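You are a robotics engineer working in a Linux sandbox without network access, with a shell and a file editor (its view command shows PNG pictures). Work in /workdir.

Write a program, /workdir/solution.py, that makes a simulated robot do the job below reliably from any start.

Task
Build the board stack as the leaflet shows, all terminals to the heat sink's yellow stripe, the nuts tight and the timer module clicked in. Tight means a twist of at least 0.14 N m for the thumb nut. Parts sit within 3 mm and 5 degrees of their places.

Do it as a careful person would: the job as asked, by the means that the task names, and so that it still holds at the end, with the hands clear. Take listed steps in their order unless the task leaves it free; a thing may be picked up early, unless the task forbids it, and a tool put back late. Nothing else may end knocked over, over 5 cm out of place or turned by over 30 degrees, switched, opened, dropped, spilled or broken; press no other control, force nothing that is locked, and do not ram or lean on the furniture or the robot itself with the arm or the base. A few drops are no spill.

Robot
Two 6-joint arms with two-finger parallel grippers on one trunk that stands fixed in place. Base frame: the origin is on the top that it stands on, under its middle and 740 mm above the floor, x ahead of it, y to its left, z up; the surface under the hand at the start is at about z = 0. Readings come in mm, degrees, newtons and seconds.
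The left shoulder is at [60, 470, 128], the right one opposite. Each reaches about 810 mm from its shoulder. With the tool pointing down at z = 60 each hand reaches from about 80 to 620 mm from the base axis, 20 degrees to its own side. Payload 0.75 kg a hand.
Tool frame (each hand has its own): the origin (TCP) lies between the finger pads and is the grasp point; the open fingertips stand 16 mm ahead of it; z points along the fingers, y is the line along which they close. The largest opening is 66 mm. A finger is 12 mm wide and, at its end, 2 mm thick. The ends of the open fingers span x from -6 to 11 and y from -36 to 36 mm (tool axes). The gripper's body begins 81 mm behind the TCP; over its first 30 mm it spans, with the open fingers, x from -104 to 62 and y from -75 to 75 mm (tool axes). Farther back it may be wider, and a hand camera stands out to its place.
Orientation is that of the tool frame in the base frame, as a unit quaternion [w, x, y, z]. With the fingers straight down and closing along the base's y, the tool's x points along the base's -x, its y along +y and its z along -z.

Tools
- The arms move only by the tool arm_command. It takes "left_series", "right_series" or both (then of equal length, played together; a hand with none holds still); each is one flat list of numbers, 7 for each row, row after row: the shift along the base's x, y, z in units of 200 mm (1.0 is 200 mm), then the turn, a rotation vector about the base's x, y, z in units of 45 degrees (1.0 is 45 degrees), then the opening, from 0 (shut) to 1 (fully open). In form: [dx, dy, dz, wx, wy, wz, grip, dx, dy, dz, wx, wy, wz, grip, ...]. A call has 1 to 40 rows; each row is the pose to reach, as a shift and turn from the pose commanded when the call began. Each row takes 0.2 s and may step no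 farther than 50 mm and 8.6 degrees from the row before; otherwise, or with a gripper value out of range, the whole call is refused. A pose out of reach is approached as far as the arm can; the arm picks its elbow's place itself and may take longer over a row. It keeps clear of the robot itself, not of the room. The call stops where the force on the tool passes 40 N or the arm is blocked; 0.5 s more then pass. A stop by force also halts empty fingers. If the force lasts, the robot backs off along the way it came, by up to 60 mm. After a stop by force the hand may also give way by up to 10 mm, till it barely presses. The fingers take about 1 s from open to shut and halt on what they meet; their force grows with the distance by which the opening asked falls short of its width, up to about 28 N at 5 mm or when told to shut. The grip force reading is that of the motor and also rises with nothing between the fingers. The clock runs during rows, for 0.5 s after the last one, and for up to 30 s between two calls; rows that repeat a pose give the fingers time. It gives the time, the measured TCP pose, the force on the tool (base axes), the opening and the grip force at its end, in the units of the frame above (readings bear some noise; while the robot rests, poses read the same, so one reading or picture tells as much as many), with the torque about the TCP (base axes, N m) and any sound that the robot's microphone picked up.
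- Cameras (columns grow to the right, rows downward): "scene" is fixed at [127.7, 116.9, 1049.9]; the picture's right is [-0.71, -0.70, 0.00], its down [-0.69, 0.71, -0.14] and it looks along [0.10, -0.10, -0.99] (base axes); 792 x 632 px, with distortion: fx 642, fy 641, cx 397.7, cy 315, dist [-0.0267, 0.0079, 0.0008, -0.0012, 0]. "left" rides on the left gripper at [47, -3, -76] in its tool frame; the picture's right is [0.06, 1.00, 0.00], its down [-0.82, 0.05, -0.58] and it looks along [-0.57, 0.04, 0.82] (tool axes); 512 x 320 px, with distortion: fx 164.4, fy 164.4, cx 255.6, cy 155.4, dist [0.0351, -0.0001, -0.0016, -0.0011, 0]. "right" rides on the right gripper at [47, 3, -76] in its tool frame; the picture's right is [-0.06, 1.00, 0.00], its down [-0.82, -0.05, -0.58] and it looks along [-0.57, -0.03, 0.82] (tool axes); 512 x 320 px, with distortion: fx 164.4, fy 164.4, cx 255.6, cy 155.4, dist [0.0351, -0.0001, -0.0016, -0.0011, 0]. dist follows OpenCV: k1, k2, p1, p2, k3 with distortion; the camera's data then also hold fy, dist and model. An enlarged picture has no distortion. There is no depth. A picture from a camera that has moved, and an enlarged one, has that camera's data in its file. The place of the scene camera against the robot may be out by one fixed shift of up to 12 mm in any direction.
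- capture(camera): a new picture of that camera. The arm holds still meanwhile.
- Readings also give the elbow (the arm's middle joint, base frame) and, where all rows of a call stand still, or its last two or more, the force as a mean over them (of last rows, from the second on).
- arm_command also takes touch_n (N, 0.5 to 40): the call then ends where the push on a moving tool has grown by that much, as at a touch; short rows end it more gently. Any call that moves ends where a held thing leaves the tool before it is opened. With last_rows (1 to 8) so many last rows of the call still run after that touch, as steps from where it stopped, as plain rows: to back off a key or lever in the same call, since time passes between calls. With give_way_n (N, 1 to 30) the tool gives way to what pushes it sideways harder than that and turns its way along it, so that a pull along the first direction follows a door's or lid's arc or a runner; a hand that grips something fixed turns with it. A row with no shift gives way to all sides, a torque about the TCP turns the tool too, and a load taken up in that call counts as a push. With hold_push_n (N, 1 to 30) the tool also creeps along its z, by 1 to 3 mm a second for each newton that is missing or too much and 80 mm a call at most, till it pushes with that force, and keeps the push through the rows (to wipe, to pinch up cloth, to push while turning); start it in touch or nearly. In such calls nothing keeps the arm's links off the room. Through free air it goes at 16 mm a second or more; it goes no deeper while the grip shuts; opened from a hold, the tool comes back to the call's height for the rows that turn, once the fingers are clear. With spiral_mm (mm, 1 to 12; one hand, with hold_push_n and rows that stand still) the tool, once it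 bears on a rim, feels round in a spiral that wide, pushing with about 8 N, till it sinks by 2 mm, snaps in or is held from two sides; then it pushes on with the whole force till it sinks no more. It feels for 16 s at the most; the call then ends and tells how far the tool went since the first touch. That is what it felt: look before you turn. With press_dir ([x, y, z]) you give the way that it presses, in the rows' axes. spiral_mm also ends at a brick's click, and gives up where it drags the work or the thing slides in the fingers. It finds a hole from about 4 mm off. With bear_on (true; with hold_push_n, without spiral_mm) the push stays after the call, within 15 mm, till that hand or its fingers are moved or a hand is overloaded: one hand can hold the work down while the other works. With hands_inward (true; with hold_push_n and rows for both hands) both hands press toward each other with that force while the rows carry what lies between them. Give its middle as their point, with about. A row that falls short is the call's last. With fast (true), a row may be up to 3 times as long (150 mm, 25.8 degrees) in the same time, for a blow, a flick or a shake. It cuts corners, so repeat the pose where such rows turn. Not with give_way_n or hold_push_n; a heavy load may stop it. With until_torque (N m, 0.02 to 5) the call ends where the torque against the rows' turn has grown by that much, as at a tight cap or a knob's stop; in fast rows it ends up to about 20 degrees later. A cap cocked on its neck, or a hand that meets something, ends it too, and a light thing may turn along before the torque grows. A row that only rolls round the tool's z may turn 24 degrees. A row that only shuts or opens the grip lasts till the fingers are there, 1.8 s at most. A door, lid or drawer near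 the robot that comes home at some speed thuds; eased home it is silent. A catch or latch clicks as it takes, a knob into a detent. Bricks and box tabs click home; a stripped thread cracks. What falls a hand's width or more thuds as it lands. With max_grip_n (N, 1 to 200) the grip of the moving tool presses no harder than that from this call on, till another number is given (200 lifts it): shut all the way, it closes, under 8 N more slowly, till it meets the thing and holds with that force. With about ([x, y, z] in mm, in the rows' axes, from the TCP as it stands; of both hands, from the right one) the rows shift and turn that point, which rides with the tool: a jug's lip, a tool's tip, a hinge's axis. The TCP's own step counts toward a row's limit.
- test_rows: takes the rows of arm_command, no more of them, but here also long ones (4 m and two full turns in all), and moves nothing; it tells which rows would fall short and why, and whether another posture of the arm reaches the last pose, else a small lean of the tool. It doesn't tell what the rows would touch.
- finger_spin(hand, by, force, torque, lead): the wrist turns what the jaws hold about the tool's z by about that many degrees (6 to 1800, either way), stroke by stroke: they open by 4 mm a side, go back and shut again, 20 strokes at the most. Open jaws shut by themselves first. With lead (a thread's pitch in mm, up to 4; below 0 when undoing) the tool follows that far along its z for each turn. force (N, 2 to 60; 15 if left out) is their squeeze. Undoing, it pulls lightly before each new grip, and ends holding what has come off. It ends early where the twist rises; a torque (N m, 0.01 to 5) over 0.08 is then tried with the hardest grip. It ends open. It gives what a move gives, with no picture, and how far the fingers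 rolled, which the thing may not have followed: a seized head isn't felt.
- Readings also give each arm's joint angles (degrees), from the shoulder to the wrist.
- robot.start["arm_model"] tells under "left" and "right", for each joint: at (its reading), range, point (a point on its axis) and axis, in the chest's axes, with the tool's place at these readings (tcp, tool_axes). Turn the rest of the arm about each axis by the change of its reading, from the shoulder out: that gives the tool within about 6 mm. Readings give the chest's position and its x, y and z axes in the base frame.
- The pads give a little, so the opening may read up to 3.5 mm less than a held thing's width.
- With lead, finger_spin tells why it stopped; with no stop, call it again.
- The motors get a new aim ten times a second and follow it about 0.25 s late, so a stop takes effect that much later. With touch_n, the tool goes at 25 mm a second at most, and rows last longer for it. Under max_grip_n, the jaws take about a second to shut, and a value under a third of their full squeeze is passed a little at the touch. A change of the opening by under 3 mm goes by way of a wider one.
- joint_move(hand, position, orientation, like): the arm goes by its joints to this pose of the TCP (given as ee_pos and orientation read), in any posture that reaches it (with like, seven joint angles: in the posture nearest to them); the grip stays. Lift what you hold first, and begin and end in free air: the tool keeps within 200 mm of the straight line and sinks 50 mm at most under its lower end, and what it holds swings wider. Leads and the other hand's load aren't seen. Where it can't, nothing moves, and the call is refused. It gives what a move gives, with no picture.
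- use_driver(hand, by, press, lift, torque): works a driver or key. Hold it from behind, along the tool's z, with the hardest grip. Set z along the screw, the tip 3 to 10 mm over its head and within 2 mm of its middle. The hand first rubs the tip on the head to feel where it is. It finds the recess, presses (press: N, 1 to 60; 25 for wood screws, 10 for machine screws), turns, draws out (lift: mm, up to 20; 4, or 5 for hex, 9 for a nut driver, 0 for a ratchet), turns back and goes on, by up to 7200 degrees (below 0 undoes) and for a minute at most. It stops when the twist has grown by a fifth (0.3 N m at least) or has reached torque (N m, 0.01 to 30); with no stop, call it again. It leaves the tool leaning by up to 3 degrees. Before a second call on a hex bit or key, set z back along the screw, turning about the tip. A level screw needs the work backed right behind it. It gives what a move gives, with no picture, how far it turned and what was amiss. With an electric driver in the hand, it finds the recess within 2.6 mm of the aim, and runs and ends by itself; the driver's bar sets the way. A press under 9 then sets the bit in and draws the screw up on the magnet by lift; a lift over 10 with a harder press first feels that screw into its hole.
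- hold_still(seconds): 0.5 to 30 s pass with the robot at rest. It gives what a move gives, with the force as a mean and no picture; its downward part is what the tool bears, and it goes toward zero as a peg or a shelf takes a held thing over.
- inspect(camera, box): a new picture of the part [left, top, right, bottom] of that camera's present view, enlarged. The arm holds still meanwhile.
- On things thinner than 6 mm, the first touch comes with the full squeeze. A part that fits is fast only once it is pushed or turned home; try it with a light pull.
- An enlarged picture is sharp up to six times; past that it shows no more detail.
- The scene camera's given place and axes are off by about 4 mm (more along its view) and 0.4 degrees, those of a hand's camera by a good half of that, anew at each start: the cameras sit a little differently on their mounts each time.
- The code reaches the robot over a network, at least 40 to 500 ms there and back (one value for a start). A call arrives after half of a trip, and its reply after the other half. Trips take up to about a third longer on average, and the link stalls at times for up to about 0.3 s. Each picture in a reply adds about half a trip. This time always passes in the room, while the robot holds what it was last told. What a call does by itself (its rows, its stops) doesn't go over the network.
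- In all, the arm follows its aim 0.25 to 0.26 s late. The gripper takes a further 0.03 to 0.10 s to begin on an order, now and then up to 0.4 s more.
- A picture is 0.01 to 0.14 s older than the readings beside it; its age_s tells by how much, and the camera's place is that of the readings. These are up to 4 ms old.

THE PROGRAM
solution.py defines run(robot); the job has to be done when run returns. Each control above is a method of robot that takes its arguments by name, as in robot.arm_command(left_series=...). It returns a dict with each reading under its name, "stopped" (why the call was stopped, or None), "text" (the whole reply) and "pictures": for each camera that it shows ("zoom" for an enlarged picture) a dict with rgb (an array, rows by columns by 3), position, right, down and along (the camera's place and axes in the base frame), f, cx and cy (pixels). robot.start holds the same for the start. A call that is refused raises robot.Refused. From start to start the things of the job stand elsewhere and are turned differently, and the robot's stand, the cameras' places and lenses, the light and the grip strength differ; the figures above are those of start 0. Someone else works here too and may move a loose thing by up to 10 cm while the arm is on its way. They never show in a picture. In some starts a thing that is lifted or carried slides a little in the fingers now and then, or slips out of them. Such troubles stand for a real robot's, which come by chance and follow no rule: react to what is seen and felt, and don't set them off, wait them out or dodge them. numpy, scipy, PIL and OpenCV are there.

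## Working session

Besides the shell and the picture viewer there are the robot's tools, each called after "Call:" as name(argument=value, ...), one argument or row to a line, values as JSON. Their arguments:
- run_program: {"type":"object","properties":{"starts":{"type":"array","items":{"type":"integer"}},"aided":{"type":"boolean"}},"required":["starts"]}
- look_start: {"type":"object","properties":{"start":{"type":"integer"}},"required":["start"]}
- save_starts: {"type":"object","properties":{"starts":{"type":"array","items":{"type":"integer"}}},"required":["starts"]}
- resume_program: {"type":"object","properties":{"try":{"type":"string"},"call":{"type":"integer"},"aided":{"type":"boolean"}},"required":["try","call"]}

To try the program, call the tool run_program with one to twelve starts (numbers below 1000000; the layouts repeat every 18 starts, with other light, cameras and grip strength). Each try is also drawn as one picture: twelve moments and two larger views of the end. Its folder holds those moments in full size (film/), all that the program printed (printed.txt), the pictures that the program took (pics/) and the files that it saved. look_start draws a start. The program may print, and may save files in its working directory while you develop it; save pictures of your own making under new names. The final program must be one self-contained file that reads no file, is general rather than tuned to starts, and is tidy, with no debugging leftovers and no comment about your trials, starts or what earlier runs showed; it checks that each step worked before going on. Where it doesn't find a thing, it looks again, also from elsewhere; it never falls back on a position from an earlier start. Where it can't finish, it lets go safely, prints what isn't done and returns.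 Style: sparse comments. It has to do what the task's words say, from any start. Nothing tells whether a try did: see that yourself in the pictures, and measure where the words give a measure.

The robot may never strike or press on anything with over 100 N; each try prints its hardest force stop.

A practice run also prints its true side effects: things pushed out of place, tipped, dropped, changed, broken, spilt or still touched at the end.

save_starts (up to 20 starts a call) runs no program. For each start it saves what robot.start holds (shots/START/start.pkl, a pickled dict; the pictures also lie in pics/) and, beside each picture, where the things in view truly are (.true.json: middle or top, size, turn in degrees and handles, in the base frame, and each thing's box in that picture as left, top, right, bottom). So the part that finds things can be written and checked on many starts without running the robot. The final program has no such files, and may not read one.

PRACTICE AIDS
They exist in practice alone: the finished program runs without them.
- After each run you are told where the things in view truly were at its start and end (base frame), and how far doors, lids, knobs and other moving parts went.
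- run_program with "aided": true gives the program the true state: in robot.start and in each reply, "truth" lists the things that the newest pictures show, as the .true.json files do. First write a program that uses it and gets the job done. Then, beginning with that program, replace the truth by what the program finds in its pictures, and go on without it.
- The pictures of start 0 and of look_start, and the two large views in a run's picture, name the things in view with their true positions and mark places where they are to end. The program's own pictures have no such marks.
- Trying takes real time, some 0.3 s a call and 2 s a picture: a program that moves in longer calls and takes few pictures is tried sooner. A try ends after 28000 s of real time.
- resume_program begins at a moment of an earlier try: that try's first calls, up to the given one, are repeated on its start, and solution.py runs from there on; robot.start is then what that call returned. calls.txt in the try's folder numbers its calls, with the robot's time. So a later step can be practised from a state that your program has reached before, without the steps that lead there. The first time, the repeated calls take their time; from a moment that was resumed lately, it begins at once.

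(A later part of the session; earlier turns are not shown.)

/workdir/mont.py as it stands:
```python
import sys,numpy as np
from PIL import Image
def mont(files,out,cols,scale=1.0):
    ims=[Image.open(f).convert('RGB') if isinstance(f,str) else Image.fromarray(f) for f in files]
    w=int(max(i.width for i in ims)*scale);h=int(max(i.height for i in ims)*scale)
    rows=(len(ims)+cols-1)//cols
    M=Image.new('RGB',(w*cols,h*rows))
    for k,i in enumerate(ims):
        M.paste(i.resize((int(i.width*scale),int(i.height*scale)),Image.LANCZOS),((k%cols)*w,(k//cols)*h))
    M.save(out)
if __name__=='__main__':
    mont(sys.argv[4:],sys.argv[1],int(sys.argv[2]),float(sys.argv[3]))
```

```bash
cd /workdir && cat src/45_arm.py; cat dev/hooks.py dev/sab.py dev/exp1.py dev/fake.py dev/mkresume.py
```

```text
class Calibration:
    """Where the tool truly is at given joint readings: an offset at each joint, one at the
    arm's stand and one at the tool, learnt from sightings of the heat sink."""

    SPREAD = np.r_[np.radians([1, 0.5, 0.5, 3, 3, 2]), 14, 14, 3, np.radians([0.5] * 3), 1, 1, 2, np.radians([0.5] * 3)]
    NOISE = np.r_[[0.3] * 3, np.radians([0.1] * 3)]

    def __init__(self, chain):
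        self.chain, self.x, self.sightings = chain, np.zeros(18), []
        self.stand, self.tip = self.ends(self.x)

    def ends(self, x):
        return nudged(pose(self.chain.shoulder), x[6:12]) @ pose(-self.chain.shoulder), nudged(pose(), x[12:])

    def tool(self, q, x=None):
        stand, tip = (self.stand, self.tip) if x is None else self.ends(x)
        return stand @ self.chain.tool(q + (self.x if x is None else x)[:6]) @ tip

    def angles(self, T):
        return self.chain.angles(inv(self.stand) @ T @ inv(self.tip)) - self.x[:6]

    def learn(self, q, fit, sink):
        believed = self.tool(q)
        lever = np.eye(6)
        lever[:3, 3:] = np.cross(np.eye(3), believed[:3, 3] - fit.T[:3, 3]).T
        weight = np.linalg.inv(lever @ np.linalg.solve(fit.info, lever.T) + np.diag(self.NOISE ** 2))
        slope = np.array([offset(self.tool(q, self.x + d), believed) for d in np.diag(self.SPREAD) / 100]).T * 100
        self.sightings.append((q, sink @ inv(fit.T) @ believed, slope, weight))
        for step in range(3):
            A, b = np.eye(18), -self.x / self.SPREAD
            for at, T, J, W in self.sightings:
                miss = offset(T, self.tool(at))
                W = W / (1 + miss @ W @ miss / 40 * (step > 0))
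                A, b = A + J.T @ W @ J, b + J.T @ W @ miss
            self.x = self.x + np.linalg.solve(A, b) * self.SPREAD
            self.stand, self.tip = self.ends(self.x)


class Arm:
    """One arm with its camera. Poses are true ones; the joints' sag and friction are allowed for."""

    FRICTION = np.radians([0.22, 1.2, 0.6, 0.25, 0.35, 0.3])
    SHAKE = np.outer(np.linspace(2.0, 0.6, 8) * (-1) ** np.arange(1, 9), FRICTION * [1, 1, -1, 1, 1, 1])

    def __init__(self, robot, hand):
        self.robot, self.hand = robot, hand
        self.chain = Chain(robot.start, hand)
        self.model = Calibration(self.chain)
        self.opening, self.held, self.table, self.sounds = FULL_OPENING, None, None, []
        self.note(robot.start)
        self.sent = self.command(self.q)
        self.mount = inv(self.chain.tool(self.q)) @ camera_pose(robot.start["pictures"][hand])
        self.lens = straightened(robot.start["pictures"][hand])
        self.slack, self.unsure = 0.75 * self.FRICTION, 0.6

    @property
    def T(self):
        return self.model.tool(self.q)

    def note(self, reply):
        w, x, y, z = reply[self.hand + "_orientation"]
        self.q = self.chain.angles(pose(reply[self.hand + "_ee_pos"], Rotation.from_quat([x, y, z, w]).as_matrix()))
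        self.gap, self.torque, self.reply = reply[self.hand + "_finger_gap"], reply[self.hand + "_ft_torque"][2], reply
        self.sounds.append(reply.get("heard"))

    def zone_gap(self, X):
        """How far the points lie outside the zone round this arm's stand, which the robot keeps clear."""
        core = np.abs(X - self.chain.shoulder * (1, 1, 0)) - (21, 21, 52)
        return norm(np.maximum(core, 0), axis=-1) - 93

    def zone_room(self, T):
        if self.zone_gap(T[:3, 3]) > 200:
            return 99
        balls = gripper_balls(FULL_OPENING)[2:]
        return (self.zone_gap(apply(self.chain.tool(self.model.angles(T)), balls[:, :3])) - balls[:, 3]).min()

    def strain(self, T):
        """How awkward the pose is for the arm; infinite out of reach."""
        q = self.model.angles(T)
        _, _, elbow, twist, wrist, roll = np.degrees(q)
        if self.chain.room(q) < 6 or abs(roll) > 163 or elbow < 22 or wrist < 15 or abs(twist) > 100:
            return np.inf
        excess = np.array([(58 - elbow) / 12, (40 - wrist) / 12, (wrist - 102) / 12, abs(twist) / 70,
                           (18 - self.zone_room(T)) / 4.5])
        return np.square(np.maximum(excess, 0)).sum()

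    def roll_to(self, T):
        return abs(self.model.angles(T)[5] - self.q[5])

    def within_reach(self, T):
        """T, drawn towards the shoulder where the arm would be stretched, or away where it would be cramped."""
        inward = unit((self.chain.shoulder - T[:3, 3]) * (1, 1, 0))
        for _ in range(60):
            _, _, elbow, _, wrist, _ = np.degrees(self.model.angles(T))
            if elbow < 32:
                T = shifted(T, 4 * inward)
            elif self.zone_room(T) < 10:
                T = shifted(T, -4 * inward)
            elif wrist > 120:
                T = shifted(T, -4 * inward - 2 * EZ)
            else:
                break
        return T

    def command(self, q):
        """The pose to ask for, so that the arm sags to these angles."""
        upper, fore = np.sin([q[1], q[1] + q[2]]) * (1.27 if self.held and self.held.kind.is_board else 1)
        return self.chain.tool(q - np.radians([0, 0.37 * upper + 0.85 * fore, 0.55 * fore, 0, 0, 0]))

    def play(self, qs, opening=None, **options):
        """Sends the joint angles as rows; tells why the call stopped, if it did."""
        openings = np.broadcast_to(self.opening if opening is None else opening, len(qs))
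        rows, last = [], np.zeros(6)
        for q, gap in zip(qs, openings):
            x = offset(self.command(q), self.sent)
            if norm(x[3:] - last[3:]) > np.pi:
                x[3:] -= 2 * np.pi * unit(x[3:])
            parts = max(norm(x[:3] - last[:3]) / 49, norm(x[3:] - last[3:]) / 0.148) / (3 if options.get("fast") else 1)
            rows += [np.r_[row, gap] for row in np.linspace(last, x, int(parts) + 2)[1:]]
            last = x
        if len(rows) > 40:
            raise Trouble("the arm is too far from where it should be")
        return self.send(rows, **options)

    def send(self, rows, **options):
        series = np.array(rows) / [*[200] * 3, *[np.pi / 4] * 3, FULL_OPENING]
        self.note(self.robot.arm_command(**{self.hand + "_series": series.ravel().tolist()}, **options))
        self.opening = rows[-1][6]
        self.sent = nudged(self.sent, rows[-1][:6])
        stopped = self.reply["stopped"] or next((key for key in self.reply if "out of reach" in key), None)
        if stopped or "hold_push_n" in options:
            self.sent, self.unsure = self.command(self.q), 1.5
        if self.held and (self.gap < min(self.held.kind.widths) - 6 or "left the tool" in str(stopped)):
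            part, self.held = self.held, None
            raise Slip(part.kind)
        return stopped

    def keep_free(self, stopped):
        """Checks that a move through free air met nothing."""
        if stopped or norm(self.reply[self.hand + "_ft_force"]) > 24:
            raise Trouble("the arm was stopped on its way")

    def anchor(self, expected):
        """Corrects the pose believed to be commanded, as the joints rest off the expected angles."""
        trust = 1 if np.abs(self.q - expected).max() > np.radians(2.5) else self.unsure / (1 + self.unsure)
        self.sent = self.chain.tool(self.chain.angles(self.sent) + trust * (self.q - expected))
        self.unsure = trust + 0.015

    def arrive(self, goal):
        """After a stop, the next move through free air tells roughly what pose is commanded."""
        if self.unsure > 1:
            off = self.q - self.model.angles(goal)
            off -= np.clip(off, -self.FRICTION / 2, self.FRICTION / 2)
            self.sent, self.unsure = self.chain.tool(self.chain.angles(self.sent) + off), 1

    def leading(self, qs):
        """The angles moved ahead, each joint's way, by the play that friction gives it."""
        steps = np.diff([self.q, *qs], axis=0)
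        lead, out = np.zeros(6), []
        for q, step in zip(qs, steps):
            lead = np.clip(lead + step / np.radians(0.06), -1, 1)
            out.append(q + lead * self.slack)
        return out

    def line(self, goal, step):
        x = offset(goal, self.T)
        n = int(max(norm(x[:3]), 200 * norm(x[3:])) / step) + 1
        return [self.model.angles(nudged(self.T, x * k)) for k in np.linspace(0, 1, min(n, 30) + 1)[1:]]

    def glide(self, goal, step=15, opening=None, **options):
        """Goes straight to goal, by step mm a row."""
        qs = self.leading(self.line(goal, step))
        return self.play([*qs, qs[-1]], opening, **options)

    def descend(self, goal):
        """Glides down through free air from a settled pose, and learns the joints' play from where it ends."""
        q = self.model.angles(goal)
        way = np.sign(q - self.q) * (np.abs(q - self.q) > np.radians(0.4))
        self.keep_free(self.glide(goal, 8))
        self.slack = np.clip(self.slack - 0.2 * way * (self.q - q), 0.3 * self.FRICTION, 1.3 * self.FRICTION)

    def settle(self, goal, miss=lambda: 0, tries=4):
        """Shakes the friction out of the joints till the tool rests at goal, with miss() under 1."""
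        q = self.model.angles(goal)
        for _ in range(tries):
            self.keep_free(self.play([*self.line(goal, 30)[:-1], *(q + self.SHAKE), q]))
            self.anchor(q)
            if miss() < 1:
                break
            self.unsure += 0.1

    def miss(self, goal, within, axes=None):
        """How far the tool is from goal, as a share of what is allowed along each of its axes."""
        return norm(offset(self.T, goal)[:3] @ (goal[:3, :3] if axes is None else axes) / within)

    def reach(self, goal, within):
        """Settles at goal unless the tool is near enough; tells the miss."""
        if self.miss(goal, within) > 1:
            self.settle(goal, lambda: self.miss(goal, within))
        return self.miss(goal, within)

    def line_up(self, goal, within):
        """Settles at goal before a descent, which will not mend a miss across the arm's plane."""
        self.settle(goal, lambda: self.miss(goal, (4, within, 10), rot(EZ * self.q[0])))

    def grip(self, opening):
        self.send([np.r_[np.zeros(6), opening]])

    def bear_down(self, push, rows, **options):
        self.send([np.r_[np.zeros(6), self.opening]] * rows, hold_push_n=push, **options)

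    def seek(self, push, width):
        """Bears down and feels round for the way in, then pushes on till the part sinks no more."""
        self.bear_down(push, 5, spiral_mm=width, press_dir=[0, 0, -1])

    def spin(self, by):
        """Turns the held part about the line from the wrist through it."""
        hand = self.chain.length[2] * self.sent[:3, 2]
        axis = unit(hand + self.sent[:3, :3] @ apply(self.model.tip, self.held.p))
        self.send([np.r_[turn(axis, a) @ hand - hand, axis * np.radians(a), self.opening]
                   for a in np.linspace(0, by, int(abs(by) / 20) + 2)[1:]], fast=True)

    def relax(self):
        self.play([self.q])

    def wait(self, seconds):
        self.note(self.robot.hold_still(seconds=seconds))

    def bend(self):
        """Gets a straight elbow bent the right way, which rows cannot be relied on to do."""
        change = np.array([0, -32, 50, 0, -18, 0])
        for attempt in range(12):
            if self.q[2] > np.radians(14):
                return
            if attempt:
                self.play([self.q], fast=True)
            goal = self.command(self.q + np.radians(change))
            like = self.reply[self.hand + "_joint angles"] + np.insert(change, 2, 0)
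            quaternion = np.roll(Rotation.from_matrix(goal[:3, :3]).as_quat(), 1)
            self.note(self.robot.joint_move(hand=self.hand, position=goal[:3, 3].tolist(),
                                            orientation=quaternion.tolist(), like=like.tolist()))
            self.sent, self.unsure = goal, 0.6
        raise Trouble("the elbow will not bend")

    def blockers(self):
        hidden = [(fingers_shape(self.gap), self.T, 0.3)]
        return hidden + ([(self.held.kind.shape, self.T @ self.held.T, 2)] if self.held else [])

    def look(self, points, blockers=()):
        """An enlarged view that takes in the points."""
        uv = View.pixels(self.lens, self.T @ self.mount, points)
        size = np.array(self.lens["rgb"].shape[1::-1])
        low, high = np.clip(uv.min(0), 0, size), np.clip(uv.max(0), 0, size)
        span = size * np.clip(((high - low) / size).max(), 1 / 6, 1)
        corner = np.clip((low + high - span) / 2, 0, size - span)
        reply = self.robot.inspect(camera=self.hand, box=[int(v) for v in (*corner, *(corner + span))])
        self.sounds.append(reply.get("heard"))
        return View(reply["pictures"]["zoom"], self.T @ self.mount, [*self.blockers(), *blockers])

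    def find_fingers(self):
        """Corrects the camera's place on the hand by where it sees the fingertips."""
        shape = fingertips_shape(self.gap)
        view = self.look(apply(self.T, around(FINGERTIP, (12, self.gap / 2 + 16, 8))))
        view.blockers = []
        starts = [view.slide(shape, shifted(self.T, d * view.T[:3, 2]), 7) for d in (0, -4, 4, -8, 8, -12, 12)]
        fits = [Fit([view], shape, self.T, (8, 8, 8, 0.02, 0.02, 1), 2, T, view.T[:3, :3]) for T in starts]
        fit = max(fits, key=lambda f: f.share)
        if fit.share > 0.65:
            self.mount = inv(fit.T) @ view.T
        return fit.share > 0.8


class Wrench:
    """The fingers round a thumb nut, turning about its stud in strokes that keep off the board's fittings."""

    REACH, LOOSE, LIGHT, FIRM = 45, 26.0, 17.5, 13.0

    def __init__(self, arm, seat, flip):
        self.arm, self.axis = arm, seat @ pose(4 * EZ, turn(EZ, flip) @ DOWN)
        # The tool leans so that the wrist lies on the stud's axis: shoulder and elbow then stand still.
        pads, wrist = np.array([3.2, 0, 13]), apply(inv(arm.model.tip), -arm.chain.length[2] * EZ)
        self.hold = pose(R=swing(unit(pads - wrist), EZ)) @ pose(-pads)

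    def at(self, degrees):
        return self.axis @ pose(R=turn(EZ, degrees)) @ self.hold

    def sweep(self, plan, **options):
        """Goes by rows of angle and opening; tells why the call stopped, if it did."""
        angles, openings = zip(*plan)
        stopped = self.arm.play([self.arm.model.angles(self.at(a)) for a in angles], openings, fast=True, **options)
        if self.arm.gap < min(openings[-1], self.LIGHT) + 0.7:
            raise Trouble("the fingers lost the thumb nut")
        return stopped

    def engage(self):
        self.arm.settle(shifted(self.at(self.REACH), 20 * EZ))
        self.arm.descend(self.at(self.REACH))
        self.arm.settle(self.at(self.REACH))

    def recentre(self):
        """Sets the fingers anew if they have wandered; tells the angle at which they stand."""
        now = np.clip(heading((inv(self.axis) @ self.arm.T)[:3, 0]), -self.REACH, self.REACH)
        if self.arm.miss(self.at(now), (2.4, 2.4, 3)) > 1:
            self.arm.grip(self.LOOSE + 4)
            self.arm.reach(self.at(now), (1.3, 1.3, 2.2))
        return now

    def run_down(self, turns):
        """Spins the nut with a light grip, stopping well short of so many turns."""
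        back = np.linspace(self.REACH, -self.REACH, 5)
        for _ in range(int((turns - 1.2) / 0.9)):
            self.recentre()
            if self.sweep(4 * ([(a, self.LOOSE) for a in back] + [(a, self.LIGHT) for a in -back])):
                break

    def take_hold(self, degrees, opening):
        now = self.recentre()
        self.sweep([(a, self.LOOSE) for a in (now, *np.linspace(now, degrees, 5))] + [(degrees, opening)])

    def twist(self):
        """Turns the nut with the firmest grip; gives the twist that it took, less the wrist's friction."""
        self.take_hold(-36, 0)
        readings = [0]
        for a in range(-32, 29, 4):
            self.sweep([(a, 0)])
            readings.append(self.arm.torque)
            taken = np.mean(sorted(readings)[-2:]) - 0.03
            if taken > 1.7 * TIGHT or self.arm.miss(self.at(a), (3.5, 3.5, 5)) > 1:
                break
        return taken

    def make_tight(self):
        twists = 0
        for _ in range(24):
            self.take_hold(-self.REACH, self.FIRM)
            stroke = [(a, self.FIRM) for a in np.linspace(-self.REACH, self.REACH, 7)[1:]]
            if self.sweep(stroke, until_torque=0.09) or self.arm.torque > 0.12:
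                if self.twist() > TIGHT:
                    return True
                twists += 1
                if twists == 6:
                    break
        return False


# ================================================================ DEV ONLY
import pickle, time, os
np.set_printoptions(precision=2, suppress=True, linewidth=220)
LOG = []
CLOCK = [0.0]
LINES = []
def say(*a):
    LINES.append(f"{CLOCK[0]:6.1f} c{len(LOG)-1} " + " ".join(f"{x:.2f}" if isinstance(x, float) else str(x) for x in a))
def deg(x): return np.r_[x[:3], np.degrees(x[3:])]
class Spy:
    def __init__(s, robot):
        s.robot, s.start, s.Refused = robot, robot.start, robot.Refused
        LOG.append(('start', {}, robot.start))
    def __getattr__(s, name):
        def call(**k):
            if CLOCK[0] > 2300 and not hasattr(Spy, 'late'):
                Spy.late = True
                raise Lost('dev time limit')
            r = getattr(s.robot, name)(**k)
            LOG.append((name, k, r))
            if 't' in r: CLOCK[0] = r['t']
            if r.get('stopped'): say('STOPPED', name, r['stopped'])
            if any('out of reach' in key for key in r): say('STOPPED short', [v for key, v in r.items() if 'out of reach' in key])
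            for l in r['text'].split('\n'):
                if l.startswith(('sound', 'heard')): say('SOUND', l)
            return r
        return call
VIEWS = []
def wrap_method(cls, name, after):
    if not hasattr(cls, name): return
    old = getattr(cls, name)
    def new(self, *a, **k):
        r = old(self, *a, **k)
        after(self, r, *a, **k)
        return r
    setattr(cls, name, new)
def _looked(arm, view, *a, **k):
    view.call = len(LOG) - 1
    VIEWS.append(dict(call=view.call, hand=arm.hand, T=view.T, tool=arm.T, gap=arm.gap, table=arm.table, held=arm.held and (arm.held.kind.name, arm.held.T.copy()), q=arm.q))
wrap_method(Arm, 'look', _looked)
wrap_method(Calibration, 'learn', lambda m, r, q, fit, sink: say('sink', fit.share, fit.count, 'off', deg(offset(fit.T, sink)), 'res', deg(offset(m.sightings[-1][1], m.tool(q)))))
wrap_method(Arm, 'find_fingers', lambda a, r: say('fingers', a.hand, r, a.mount[:3, 3]))
wrap_method(Arm, 'settle', lambda a, r, goal, *x, **k: say('  settle', deg(offset(a.T, goal)).round(1), 'elbow', int(np.degrees(a.q[2]))))
wrap_method(Arm, 'glide', lambda a, r, goal, *x, **k: say('  glide', deg(offset(a.T, goal)).round(1), 'F', a.reply[a.hand + '_ft_force'], 'gap', a.gap))
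wrap_method(Job, 'move', lambda j, r, arm, goal, *x, **k: say('  move', arm.hand, goal[:3, 3].round(), deg(offset(arm.T, goal))))
def finish(job):
    state = dict(arms=[(a.model.x, a.model.sightings, a.mount, a.table) for a in job.arms], sink=job.world and job.world.sink, leaflet=job.world and job.world.leaflet)
    pickle.dump((LOG, VIEWS, state), open('log.pkl', 'wb'))
    open('say.txt', 'w').write('\n'.join(LINES) + '\n')
def tr(r):
    return ' '.join(f"{t['name'][:3]}{t['centre']}t{t.get('tilt')}" for t in r.get('truth', []))
def near_truth(p):
    for n, k, r in LOG[::-1][:3]:
        th = r.get('truth') or []
        if th:
            t = min(th, key=lambda t: norm(np.array(t['centre']) - p))
            return f"TRUTH {t['name']} {t['centre']} yaw {t['yaw']} tilt {t.get('tilt')}"
    return ''
def P(T): return f"{T[:3, 3].round(1)} yaw {heading(T[:3, 0]):.1f} tilt {angle(T[:3, 2], EZ):.1f}"
FITS = []
LASTFIT = []
def shares():
    s = ' '.join(LASTFIT); LASTFIT.clear(); return s
_refit, _fit_part = refit, fit_part
def refit(view, kind, T, *a, **k):
    f = _refit(view, kind, T, *a, **k)
    FITS.append((getattr(view, 'call', 0), kind.name, f.T, f.share))
    LASTFIT.append(f'{f.share:.2f}/{f.count}')
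    return f
def fit_part(c, kind, T, *a, **k):
    f = _fit_part(c, kind, T, *a, **k)
    FITS.append((getattr(c.view, 'call', 0), kind.name, f.T if f else T, f.share if f else 0))
    say('  fit_part', kind.name, *((f.share, f.count, P(f.T)) if f else ('NONE', P(T))), near_truth(T[:3, 3]))
    return f
wrap_method(Job, 'plan', lambda j, m, part, *a: say('  plan', part.kind.name, part.p.round(), m.arm.hand, float(m.cost), 'stopover' * m.stopover, 'leans', int(angle(m.pick[:3, 2], -EZ)), int(angle(m.put[:3, 2], -EZ)), m.put[:3, 3].round()))
wrap_method(Arm, 'grip', lambda a, r, g, *x, **k: say('  grip', float(g), '->', a.gap, a.reply[a.hand + '_gripper_force']))
wrap_method(Job, 'prepare', lambda j, r: say('PREPARED', P(j.world.sink), 'leaflet', P(j.world.leaflet), *[f'{p.kind.name[:3]}{p.p[:2].round()}' for p in j.world.parts]))
wrap_method(World, 'take_in', lambda w, r, c: say('  saw', *[f'{p.kind.name[:3]}{p.p[:2].round()}' for p in r]))
wrap_method(Job, 'scene_view', lambda j, r: say('SCENE'))
wrap_method(Job, 'pinpoint', lambda j, r, arm, kind, goal: say('  pinpoint', deg(offset(r, goal))))
wrap_method(Job, 'check_hold', lambda j, r, arm: say('  held', arm.held.p, 'tilt', angle(arm.held.T[:3, 2], -EZ), 'z', float((arm.T @ arm.held.T)[2, 3]), shares()[:40]))
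wrap_method(Job, 'confirm', lambda j, r, arm, kind, goal, *a: say('  confirmed', deg(offset(r, goal)), shares()))
wrap_method(Job, 'examine', lambda j, r, arm, part, *a: say('  examined', P(part.T), shares(), near_truth(part.p)))

wrap_method(Arm, 'spin', lambda a, r, plan, **k: say('  roll', a.T[:3, 3], 'Tz', a.reply[a.hand + '_ft_torque'][2], 'gap', a.gap, near_truth(a.T[:3, 3] - 10 * EZ)))
_twist = Wrench.twist
def twist(w):
    arm = w.arm; n = len(LOG); r = _twist(w)
    say('  twist', float(r), [x[2][arm.hand + '_ft_torque'][2] for x in LOG[n:]], LOG[-2][2][arm.hand + '_gripper_force'], LOG[-2][2][arm.hand + '_finger_gap'])
    return r
Wrench.twist = twist
wrap_method(Wrench, 'sweep', lambda w, r, plan, **k: len(plan) > 3 and say('  sweep', len(plan), (inv(w.arm.T) @ w.axis)[:3, 3].round(1), int(heading((inv(w.axis) @ w.arm.T)[:3, 0])), 'Tz', w.arm.torque, 'gap', w.arm.gap, near_truth(w.arm.T[:3, 3] - 10 * EZ)))
_recover = Job.recover
def recover(self, trouble, *a, **k):
    say('TROUBLE', repr(trouble), shares())
    return _recover(self, trouble, *a, **k)
Job.recover = recover
KINDS = {k.name: k for k in (TAN, GREEN, BLUE, SPACER, NUT, TIMER)}
SNAPS = {}
def snapshot(job):
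    w = job.world
    return pickle.dumps(dict(arms=[(a.model.x, a.model.sightings, a.mount, a.mount, a.table, a.sent, a.opening, {k: v for k, v in a.lens.items() if k != 'rgb'}, a.chain.__dict__) for a in job.arms], sink=w.sink, leaflet=w.leaflet, base=w.base, bare=np.packbits(w.bare),
        parts=[(p.kind.name, p.T, p.fitted) for p in w.parts], busy=job.busy and job.busy.hand))
_install = Job.install
def install(self, kind, at):
    n = list(steps()).index((kind, at))
    SNAPS[n] = (len(LOG) - 1, snapshot(self))
    say('STEP', n, kind.name, at)
    _install(self, kind, at)
    say('DONE', n, kind.name)
Job.install = install
def finish(job):
    state = dict(arms=[(a.model.x, a.model.sightings, a.mount, a.table) for a in job.arms], sink=job.world and job.world.sink, leaflet=job.world and job.world.leaflet, fits=FITS, snaps=SNAPS)
    pickle.dump((LOG, VIEWS, state), open('log.pkl', 'wb'))
    open('say.txt', 'w').write('\n'.join(LINES) + '\n')
wrap_method(Colours, 'newcomers', lambda c, r, before, kind: say('  newcomers', kind.name, *[p[:2].round() for p in r]))
_play, _approaches = Arm.play, Job.approaches
SAB = dict(rng=None, todo=None, armed=None)
def approaches(self, arm, tool, goal, entry):
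    if SAB['rng'] is None:
        rng = SAB['rng'] = np.random.default_rng(int(abs(self.world.sink[0, 3]) * 1000))
        SAB['todo'] = {*rng.choice([0, 5, 10], 2, replace=False).tolist(), *rng.choice([11, 12, 13, 14], 2, replace=False).tolist()}
    step = max(SNAPS)
    if step in SAB['todo']:
        SAB['todo'].discard(step); SAB['armed'] = int(SAB['rng'].choice([0, 1], p=[0.8, 0.2]))
    return _approaches(self, arm, tool, goal, entry)
def play(self, qs, opening=None, **options):
    if SAB['armed'] is not None and self.held and len(qs) > 2:
        SAB['armed'] -= 1
        if SAB['armed'] < 0:
            SAB['armed'] = None
            k = int(SAB['rng'].uniform(0.15, 0.97) * len(qs))
            say('SABOTAGE', self.held.kind.name, k, len(qs), options)
            _play(self, qs, [0] * k + [min(self.gap + 8, 66)] * (len(qs) - k), **options)
            return self.grip(0)
    return _play(self, qs, opening, **options)
Arm.play, Job.approaches = play, approaches
def run(robot):
    import traceback
    resumed = 'restore' in globals()
    job = restore(Spy(robot)) if resumed else Job(Spy(robot))
    todo = list(steps())[STEP if resumed else 0:][:globals().get('COUNT', 16)]
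    try:
        try:
            if not resumed: job.prepare()
            while todo:
                job.install(*todo[0])
                del todo[0]
                if CLOCK[0] > 2400: raise Lost('dev time limit')
        except (Trouble, Lost) as e:
            say('FAILED', repr(e)); print('FAILED', repr(e), len(todo))
        job.withdraw(not todo)
    except Exception as e:
        say(traceback.format_exc()[-1200:])
        print(repr(e))
    finally:
        finish(job)
from tools import *
import re,base64
KINDS = {k.name: k for k in (TAN, GREEN, BLUE, SPACER, NUT, TIMER)}
def fake(run,step):
    LOG,_,st=pickle.load(open(f'/workdir/runs/{run}/log.pkl','rb'))
    call,snap=st['snaps'][step]
    src=open('/workdir/dev/mkresume.py').read()
    src=src[src.index('def restore'):src.rindex("''')")].replace("{run < '012'}",'False')
    g=dict(globals());g.update(SNAP=pickle.loads(snap),STEP=step);exec(src,g)
    class R: start=[x[2] for x in LOG[:call+1] if 'left_ee_pos' in x[2]][-1]
    return g['restore'](R)
import sys,pickle,base64
run,step=sys.argv[1],int(sys.argv[2])
LOG,V,st=pickle.load(open(f'/workdir/runs/{run}/log.pkl','rb'))
call,snap=st['snaps'][step]
print('resume at call',call+st.get('base',0))
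open('/workdir/tmp/snap.py','w').write(f'''
import base64
SNAP, STEP = pickle.loads(base64.b64decode({base64.b64encode(snap)!r})), {step}
def restore(robot):
    job = Job.__new__(Job)
    job.robot, job.arms = robot, []
    for hand, (x, sightings, mount, stated, table, sent, opening, lens, chain) in zip(HANDS, SNAP['arms']):
        a = Arm.__new__(Arm)
        a.robot, a.hand, a.chain = robot, hand, Chain.__new__(Chain)
        a.chain.__dict__.update(chain)
        a.model = Calibration(a.chain)
        a.model.x, a.model.sightings = x, sightings
        a.model.stand, a.model.tip = a.model.ends(x)
        a.mount, a.stated_mount, a.table, a.sent, a.opening, a.held, a.slack = mount, stated, table, sent, opening, None, 0.75 * a.FRICTION
        a.lens = dict(lens, rgb=np.zeros((320, 512, 3), np.uint8))
        a.sounds = []; a.unsure = 0.2; a.note(robot.start)
        if {run < '012'}: a.sent = a.command(a.chain.angles(a.sent) + np.radians([0, -0.5, 0.5, 0, 0, 0]))
        job.arms.append(a)
    w = job.world = World(SNAP['sink'], [a.chain.shoulder for a in job.arms])
    w.leaflet, w.bare = SNAP['leaflet'], np.unpackbits(SNAP['bare'])[:len(TABLE)].astype(bool)
    for name, T, fitted in SNAP['parts']:
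        p = Part(KINDS[name], T); p.fitted = fitted; w.parts.append(p)
    for kind, at in list(steps())[:STEP]:
        w.add_to_stack(kind, at)
    job.planner = Planner(w, job.arms)
    job.busy = SNAP['busy'] and job.arms[HANDS.index(SNAP['busy'])]
    job.clicked = False; job.overview = None; job.focus = w.sink[:3, 3]; job.last_try = None; job.searching = iter(()); w.base = SNAP.get('base', pose())
    return job
''')
```

```bash
cd /workdir && cat > tmp/ends.py <<'E'
import sys,glob
sys.path.insert(0,'dev')
import cv2,numpy as np
from mont import mont
ims=[]
for r,n in (('036_start106',None),('035_start83',None),('035_start84',None),('035_start87',None),('035_start91',None),('035_start94',None),('035_start95',None)):
    im=cv2.imread(f'runs/{r}/film.png')[600:1000,70:570]
    im=cv2.resize(im[100:340,100:420],None,fx=1.5,fy=1.5,interpolation=cv2.INTER_CUBIC)
    cv2.putText(im,r,(3,16),0,0.6,(0,255,255),1)
    ims.append(im)
ims+= [np.zeros_like(ims[0])]*2
cv2.imwrite('tmp/a.png',np.vstack([np.hstack(ims[i:i+3]) for i in (0,3,6)]))
E
python3 tmp/ends.py
```

```text
(no output)
```

View /workdir/tmp/a.png

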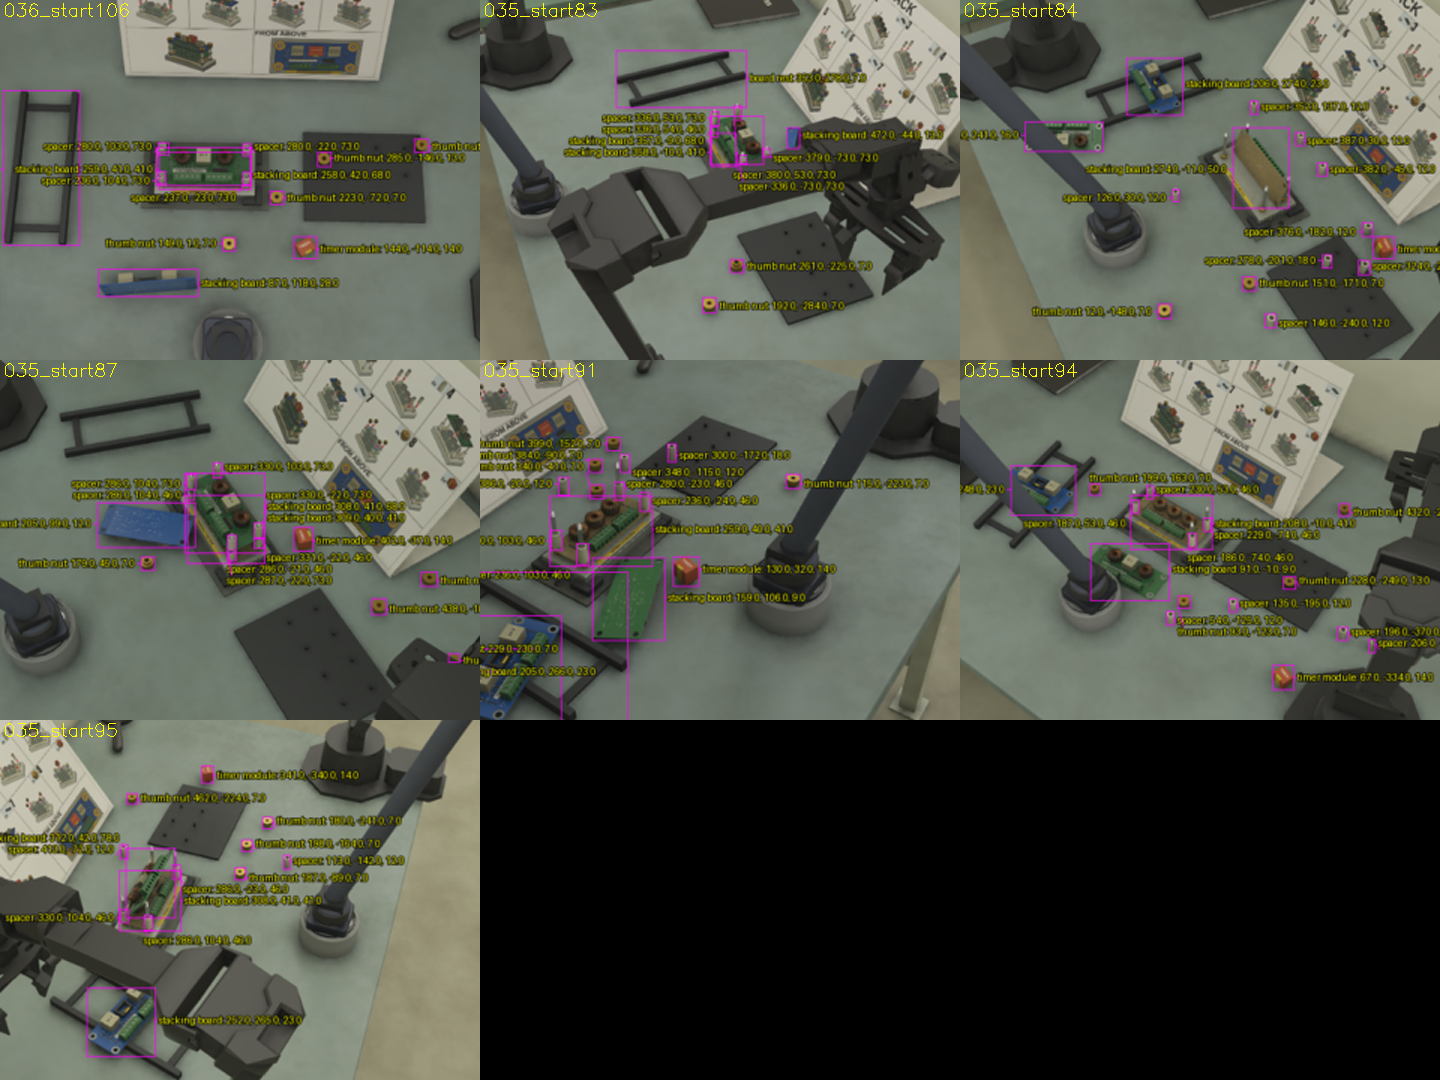

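```bash
cd /workdir && cat dev/l.sh; dev/l.sh 035_start83 380 400 230; echo; tail -12 runs/035_start83/say.txt | cut -c1-200; echo; dev/l.sh 035_start84 43 60 230; echo;  dev/l.sh 035_start87 357 368 230; echo; dev/l.sh 035_start91 187 198 230; echo; dev/l.sh 035_start94 154 163 230; echo; dev/l.sh 035_start95 173 183 230
```

```text
#!/bin/bash
# l.sh RUN c0 c1 [width]
awk -v a=$2 -v b=$3 '{c=substr($2,2)+0} c>=a && c<=b' /workdir/runs/$1/say.txt | sed -E 's/ +/ /g; s/\[ /[/g; s/arm_command stopped //' | grep -v BEND | cut -c1-${4:-130}
 588.8 c380 settle [1. 0.8 1.7 0.1 0.6 0. ] elbow 84
 590.5 c381 grip 0.00 -> 47.90 25.30
 592.0 c382 glide [-0.6 -0.5 -1.7 0.5 0.8 -0.1] F [-0.3, 0.6, -4.8] gap 47.90
 598.4 c383 STOPPED in row 28 (left hand): the held thing left the tool; the commanded pose is now the measured one
 598.4 c383 TROUBLE Slip('the blue board has fallen') 
 602.4 c385 move left [304. 418. 210.] [-0.06 2.76 -0.06 0.25 -1.08 -0.02]
 602.4 c386 SCENE
 602.4 c386 saw thu[261. -226.] thu[194. -281.] spa[7. -12.]
 602.4 c386 newcomers blue board [604. 1182.] [382. 1036.] [950. 460.] [384. 89.]
 607.1 c388 grip 66.00 -> 65.30 0.10
 607.1 c388 move left [365. 127. 232.] [1.1 -2.39 -0.05 -0.27 -0.06 0.12]
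 607.1 c389 saw tim[427. -23.]
 607.1 c389 fit_part blue board NONE [352.5 17.6 64.2] yaw 0.0 tilt 0.0 TRUTH stacking board [357.0, -9.0, 68.0] yaw -91.0 tilt 0
 610.9 c390 move left [366. 125. 232.] [0.36 -0.52 0. -0. 0. -0. ]
 610.9 c391 saw
 612.6 c392 move left [365. 160. 305.] [0.54 2.1 -5.85 0.39 -0.04 -0.02]
 612.6 c393 saw tim[427. -23.]
 612.6 c393 fit_part blue board NONE [352.5 17.6 64.2] yaw 0.0 tilt 0.0 TRUTH stacking board [357.0, -9.0, 68.0] yaw -91.0 tilt 0
 616.2 c394 move left [366. 162. 299.] [0.39 0.27 -3.75 0.16 -0.06 0.04]
 616.2 c395 saw
 618.4 c396 move left [356. 21. 144.] [-2.28 0.35 -2.74 0.21 -0.25 0.17]
 624.3 c398 move left [356. 21. 174.] [-0.09 0.7 -0.92 0.21 -0.03 -0.12]
 629.0 c400 move left [325. 68. 174.] [0.28 1.03 -5.49 0.04 -0.05 0.03]

 835.5 c551   saw
 837.3 c552   move right [ 306. -519.  293.] [ 0.13  0.17 -2.18 -0.31  0.43 -0.03]
 837.3 c553   saw
 839.6 c554   move right [ 441. -514.  293.] [ 2.4   0.97 -1.52 -0.29 -0.28 -0.13]
 839.6 c555   saw
 841.2 c556   move right [ 492. -514.  262.] [ 2.5  -0.03 -5.23 -0.47  0.54 -0.56]
 841.2 c557   saw
 844.4 c558   move right [ -21. -552.  293.] [ 2.95  1.52 -0.68  0.12  0.52  0.42]
 844.4 c559   saw
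 844.4 c559 FAILED Lost('no blue board was found')
 844.4 c559 TROUBLE None 0.33/99 0.38/101 0.34/59
 848.5 c561   move right [ 305. -418.  210.] [ 2.08 -0.53  0.02  0.37  0.4  -0.37]

 67.9 c43 TROUBLE Slip('the tan board has fallen') 
 70.7 c45 glide [-0.1 -0.8 0.4 -0.1 -0.1 0.1] F [-0.9, 1.7, -2.4] gap 0.00
 73.5 c46 move left [304. 418. 210.] [-1.55 -0.32 2.87 0.11 -0.64 0.12]
 73.5 c47 SCENE
 73.5 c47 saw blu[208. 268.] gre[4. 232.] tim[371. -236.] thu[147. -181.] thu[10. -157.] thu[68. -308.] spa[347. 124.] spa[381. 17.] spa[375. -58.] spa[123. 19.] spa[371. -192.] spa[276. -209.] spa[322. -246.] spa[142. -250.]
 73.5 c47 newcomers tan board [199. 1266.] [709. 878.] [94. 971.] [500. 716.] [286. -2.]
 79.8 c49 grip 66.00 -> 65.70 0.30
 79.8 c49 move left [291. 39. 221.] [-0.89 0.06 -1.06 0.11 -0.15 -0.32]
 79.8 c50 saw thu[145. -184.] spa[383. 16.] spa[378. -60.]
 79.8 c50 fit_part tan board NONE [272.9 -17.4 28.2] yaw 0.0 tilt 0.0 TRUTH stacking board [274.0, -11.0, 50.0] yaw -89.0 tilt 105
 83.2 c51 move left [290. 39. 220.] [0.81 -0.1 -0.97 0.05 -0.16 0.07]
 83.2 c52 saw thu[146. -184.] spa[383. 16.] spa[379. -61.]
 85.8 c53 move left [259. 70. 295.] [-0.04 -0.34 -0.91 0.09 0.03 0.18]
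 85.8 c54 saw spa[382. 16.] spa[378. -60.] spa[118. 15.]
 85.8 c54 fit_part tan board NONE [272.9 -17.4 28.2] yaw 0.0 tilt 0.0 TRUTH stacking board [274.0, -11.0, 50.0] yaw -89.0 tilt 105
 90.0 c55 move left [259. 69. 294.] [-0.59 0.8 0.03 0.2 -0.15 -0.07]
 90.0 c56 saw spa[383. 16.] spa[378. -60.] spa[119. 15.] spa[372. -201.]
 95.3 c57 move left [253. -19. 144.] [-0.1 -0.34 -1.2 0.06 -0.13 -0.12]
 101.3 c59 move left [253. -19. 174.] [-0.32 -0.57 -4.07 0.09 0.29 0.53]

 568.7 c357 TROUBLE Slip('the blue board has fallen') 
 571.4 c359 glide [0.1 -0.8 0.8 -0.1 -0.1 -0. ] F [-1.6, 3.5, -3.0] gap 0.30
 573.8 c360 move left [304. 418. 210.] [-1.28 0.47 1.56 -0.02 -0.89 -0.12]
 573.8 c361 SCENE
 573.8 c361 saw tim[402. -49.] thu[180. 31.] thu[530. -194.] thu[438. -195.]
 573.8 c361 newcomers blue board [437. 731.] [9. 957.] [212. 98.]
 578.8 c363 grip 66.00 -> 65.90 0.00
 578.8 c363 move left [228. 70. 202.] [-0.47 -0.86 -0.93 0.04 -0.36 -0.31]
 578.8 c364 saw thu[181. 35.]
 578.8 c364 fit_part blue board NONE [211. 95.7 4.2] yaw 0.0 tilt 0.0 TRUTH stacking board [205.0, 99.0, 12.0] yaw -42.0 tilt 176
 582.9 c365 move left [227. 69. 201.] [-0.3 -0.4 0.3 -0.11 0.06 -0.09]
 582.9 c366 saw thu[180. 35.]
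 586.4 c367 move left [180. 94. 282.] [0.05 -0.91 -0.27 -0.12 0.19 -0.15]
 586.4 c368 saw thu[181. 35.]
 586.4 c368 fit_part blue board NONE [211. 95.7 4.2] yaw 0.0 tilt 0.0 TRUTH stacking board [205.0, 99.0, 12.0] yaw -42.0 tilt 176

 366.7 c187 TROUBLE Slip('the green board has fallen') 
 370.0 c189 glide [-0.4 0.6 -3. 0.2 0.1 -0.1] F [-0.3, 0.5, -3.7] gap 0.00
 372.7 c190 move left [305. 418. 210.] [-0.98 0. 2.97 0.11 -0.47 -0.37]
 372.7 c191 SCENE
 372.7 c191 saw blu[208. 276.] tim[128. 43.] thu[399. -136.] thu[383. -74.] thu[115. -207.] thu[339. -26.] spa[307. -168.] spa[348. -98.] spa[386. -7.]
 372.7 c191 newcomers green board [662. -1062.] [611. 157.] [448. 206.] [164. 100.]
 379.6 c193 grip 66.00 -> 65.90 0.20
 379.6 c193 move left [181. 75. 200.] [-0.36 1.01 -1.91 0.19 -0.06 -0.25]
 379.6 c194 saw tim[127. 45.]
 379.6 c194 fit_part green board NONE [161.4 103.7 4.2] yaw 0.0 tilt 0.0 TRUTH stacking board [159.0, 106.0, 9.0] yaw -65.0 tilt 172
 385.1 c195 move left [181. 76. 198.] [0.3 -0.5 -0.9 0. 0. -0. ]
 385.1 c196 saw tim[128. 45.]
 388.5 c197 move left [196. 106. 280.] [0.25 -0.19 -2.47 0.11 0.1 -0.1 ]
 388.5 c198 saw blu[204. 284.] tim[129. 46.]
 388.5 c198 fit_part green board NONE [161.4 103.7 4.2] yaw 0.0 tilt 0.0 TRUTH stacking board [159.0, 106.0, 9.0] yaw -65.0 tilt 172

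 247.9 c154 TROUBLE Slip('the green board has fallen') 
 250.7 c156 glide [-0.4 1.1 -6. 0.3 0.1 -0.1] F [-0.4, -1.1, -3.6] gap 0.00
 253.7 c157 move left [304. 418. 210.] [-1.97 0.74 -0.46 0.24 -0.07 -0.05]
 253.7 c158 SCENE
 253.7 c158 saw gre[72. -12.] blu[128. 244.] tim[54. -341.] thu[182. 155.] thu[415. -251.] thu[217. -253.] thu[78. -130.] spa[119. -202.] spa[38. -132.] spa[181. -377.]
 253.7 c158 newcomers green board [690. 1061.] [762. 881.] [398. 1138.] [579. 681.] [252. 1101.] [187. 857.] [705. -302.] [646. -422.] [79. -15.]
 260.4 c160 grip 66.00 -> 65.60 0.10
 260.4 c160 move right [104. -26. 214.] [0.73 -1.11 1.91 0.58 0.3 0.1 ]
 260.4 c161 saw gre[72. -8.] thu[77. -132.] spa[37. -136.]
 260.4 c161 fit_part green board 0.85 224 [74.3 -9.5 2.1] yaw -85.5 tilt 0.4 TRUTH stacking board [91.0, -1.0, 9.0] yaw -86.0 tilt 0
 260.4 c161 examined [74.3 -9.5 2.1] yaw -85.5 tilt 0.4 TRUTH stacking board [91.0, -1.0, 9.0] yaw -86.0 tilt 0
 260.4 c161 TROUBLE Trouble('the green board cannot be reached') 
 263.5 c162 TROUBLE Trouble('the green board cannot be reached') 
 265.2 c163 TROUBLE Trouble('the green board cannot be reached') 

 265.9 c173 TROUBLE Slip('the green board has fallen') 
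 268.8 c175 grip 33.10 -> 33.00 0.20
 269.8 c176 glide [0.9 -0.1 -5.7 0.2 0.1 -0.1] F [-0.1, 1.5, -4.0] gap 33.20
 272.4 c177 move left [305. 418. 210.] [-1.12 0.63 -0.45 -0.15 -0.16 0.07]
 272.4 c178 SCENE
 272.4 c178 saw blu[244. 260.] tim[330. -332.] thu[452. -221.] thu[172. -237.] thu[190. -161.] thu[179. -87.] spa[180. -242.] spa[191. -165.] spa[404. -75.] spa[106. -147.]
 272.4 c178 newcomers green board [414. -912.] [422. -739.] [320. 2.]
 277.8 c180 grip 66.00 -> 65.80 0.10
 277.8 c180 move left [316. 103. 240.] [-0.06 1.44 -1.43 0.12 -0.04 -0.09]
 277.8 c181 saw thu[179. -88.] spa[410. 111.]
 277.8 c181 fit_part green board 0.76 154 [297.8 42.9 72.9] yaw -89.5 tilt 52.4 TRUTH stacking board [308.0, 41.0, 41.0] yaw -90.0 tilt 0
 277.8 c181 examined [297.8 42.9 72.9] yaw -89.5 tilt 52.4 TRUTH stacking board [312.0, 42.0, 78.0] yaw -90.0 tilt 52
 277.8 c181 TROUBLE Trouble('the green board cannot be reached') 
 281.5 c182 TROUBLE Trouble('the green board cannot be reached') 
 283.1 c183 TROUBLE Trouble('the green board cannot be reached') 
```

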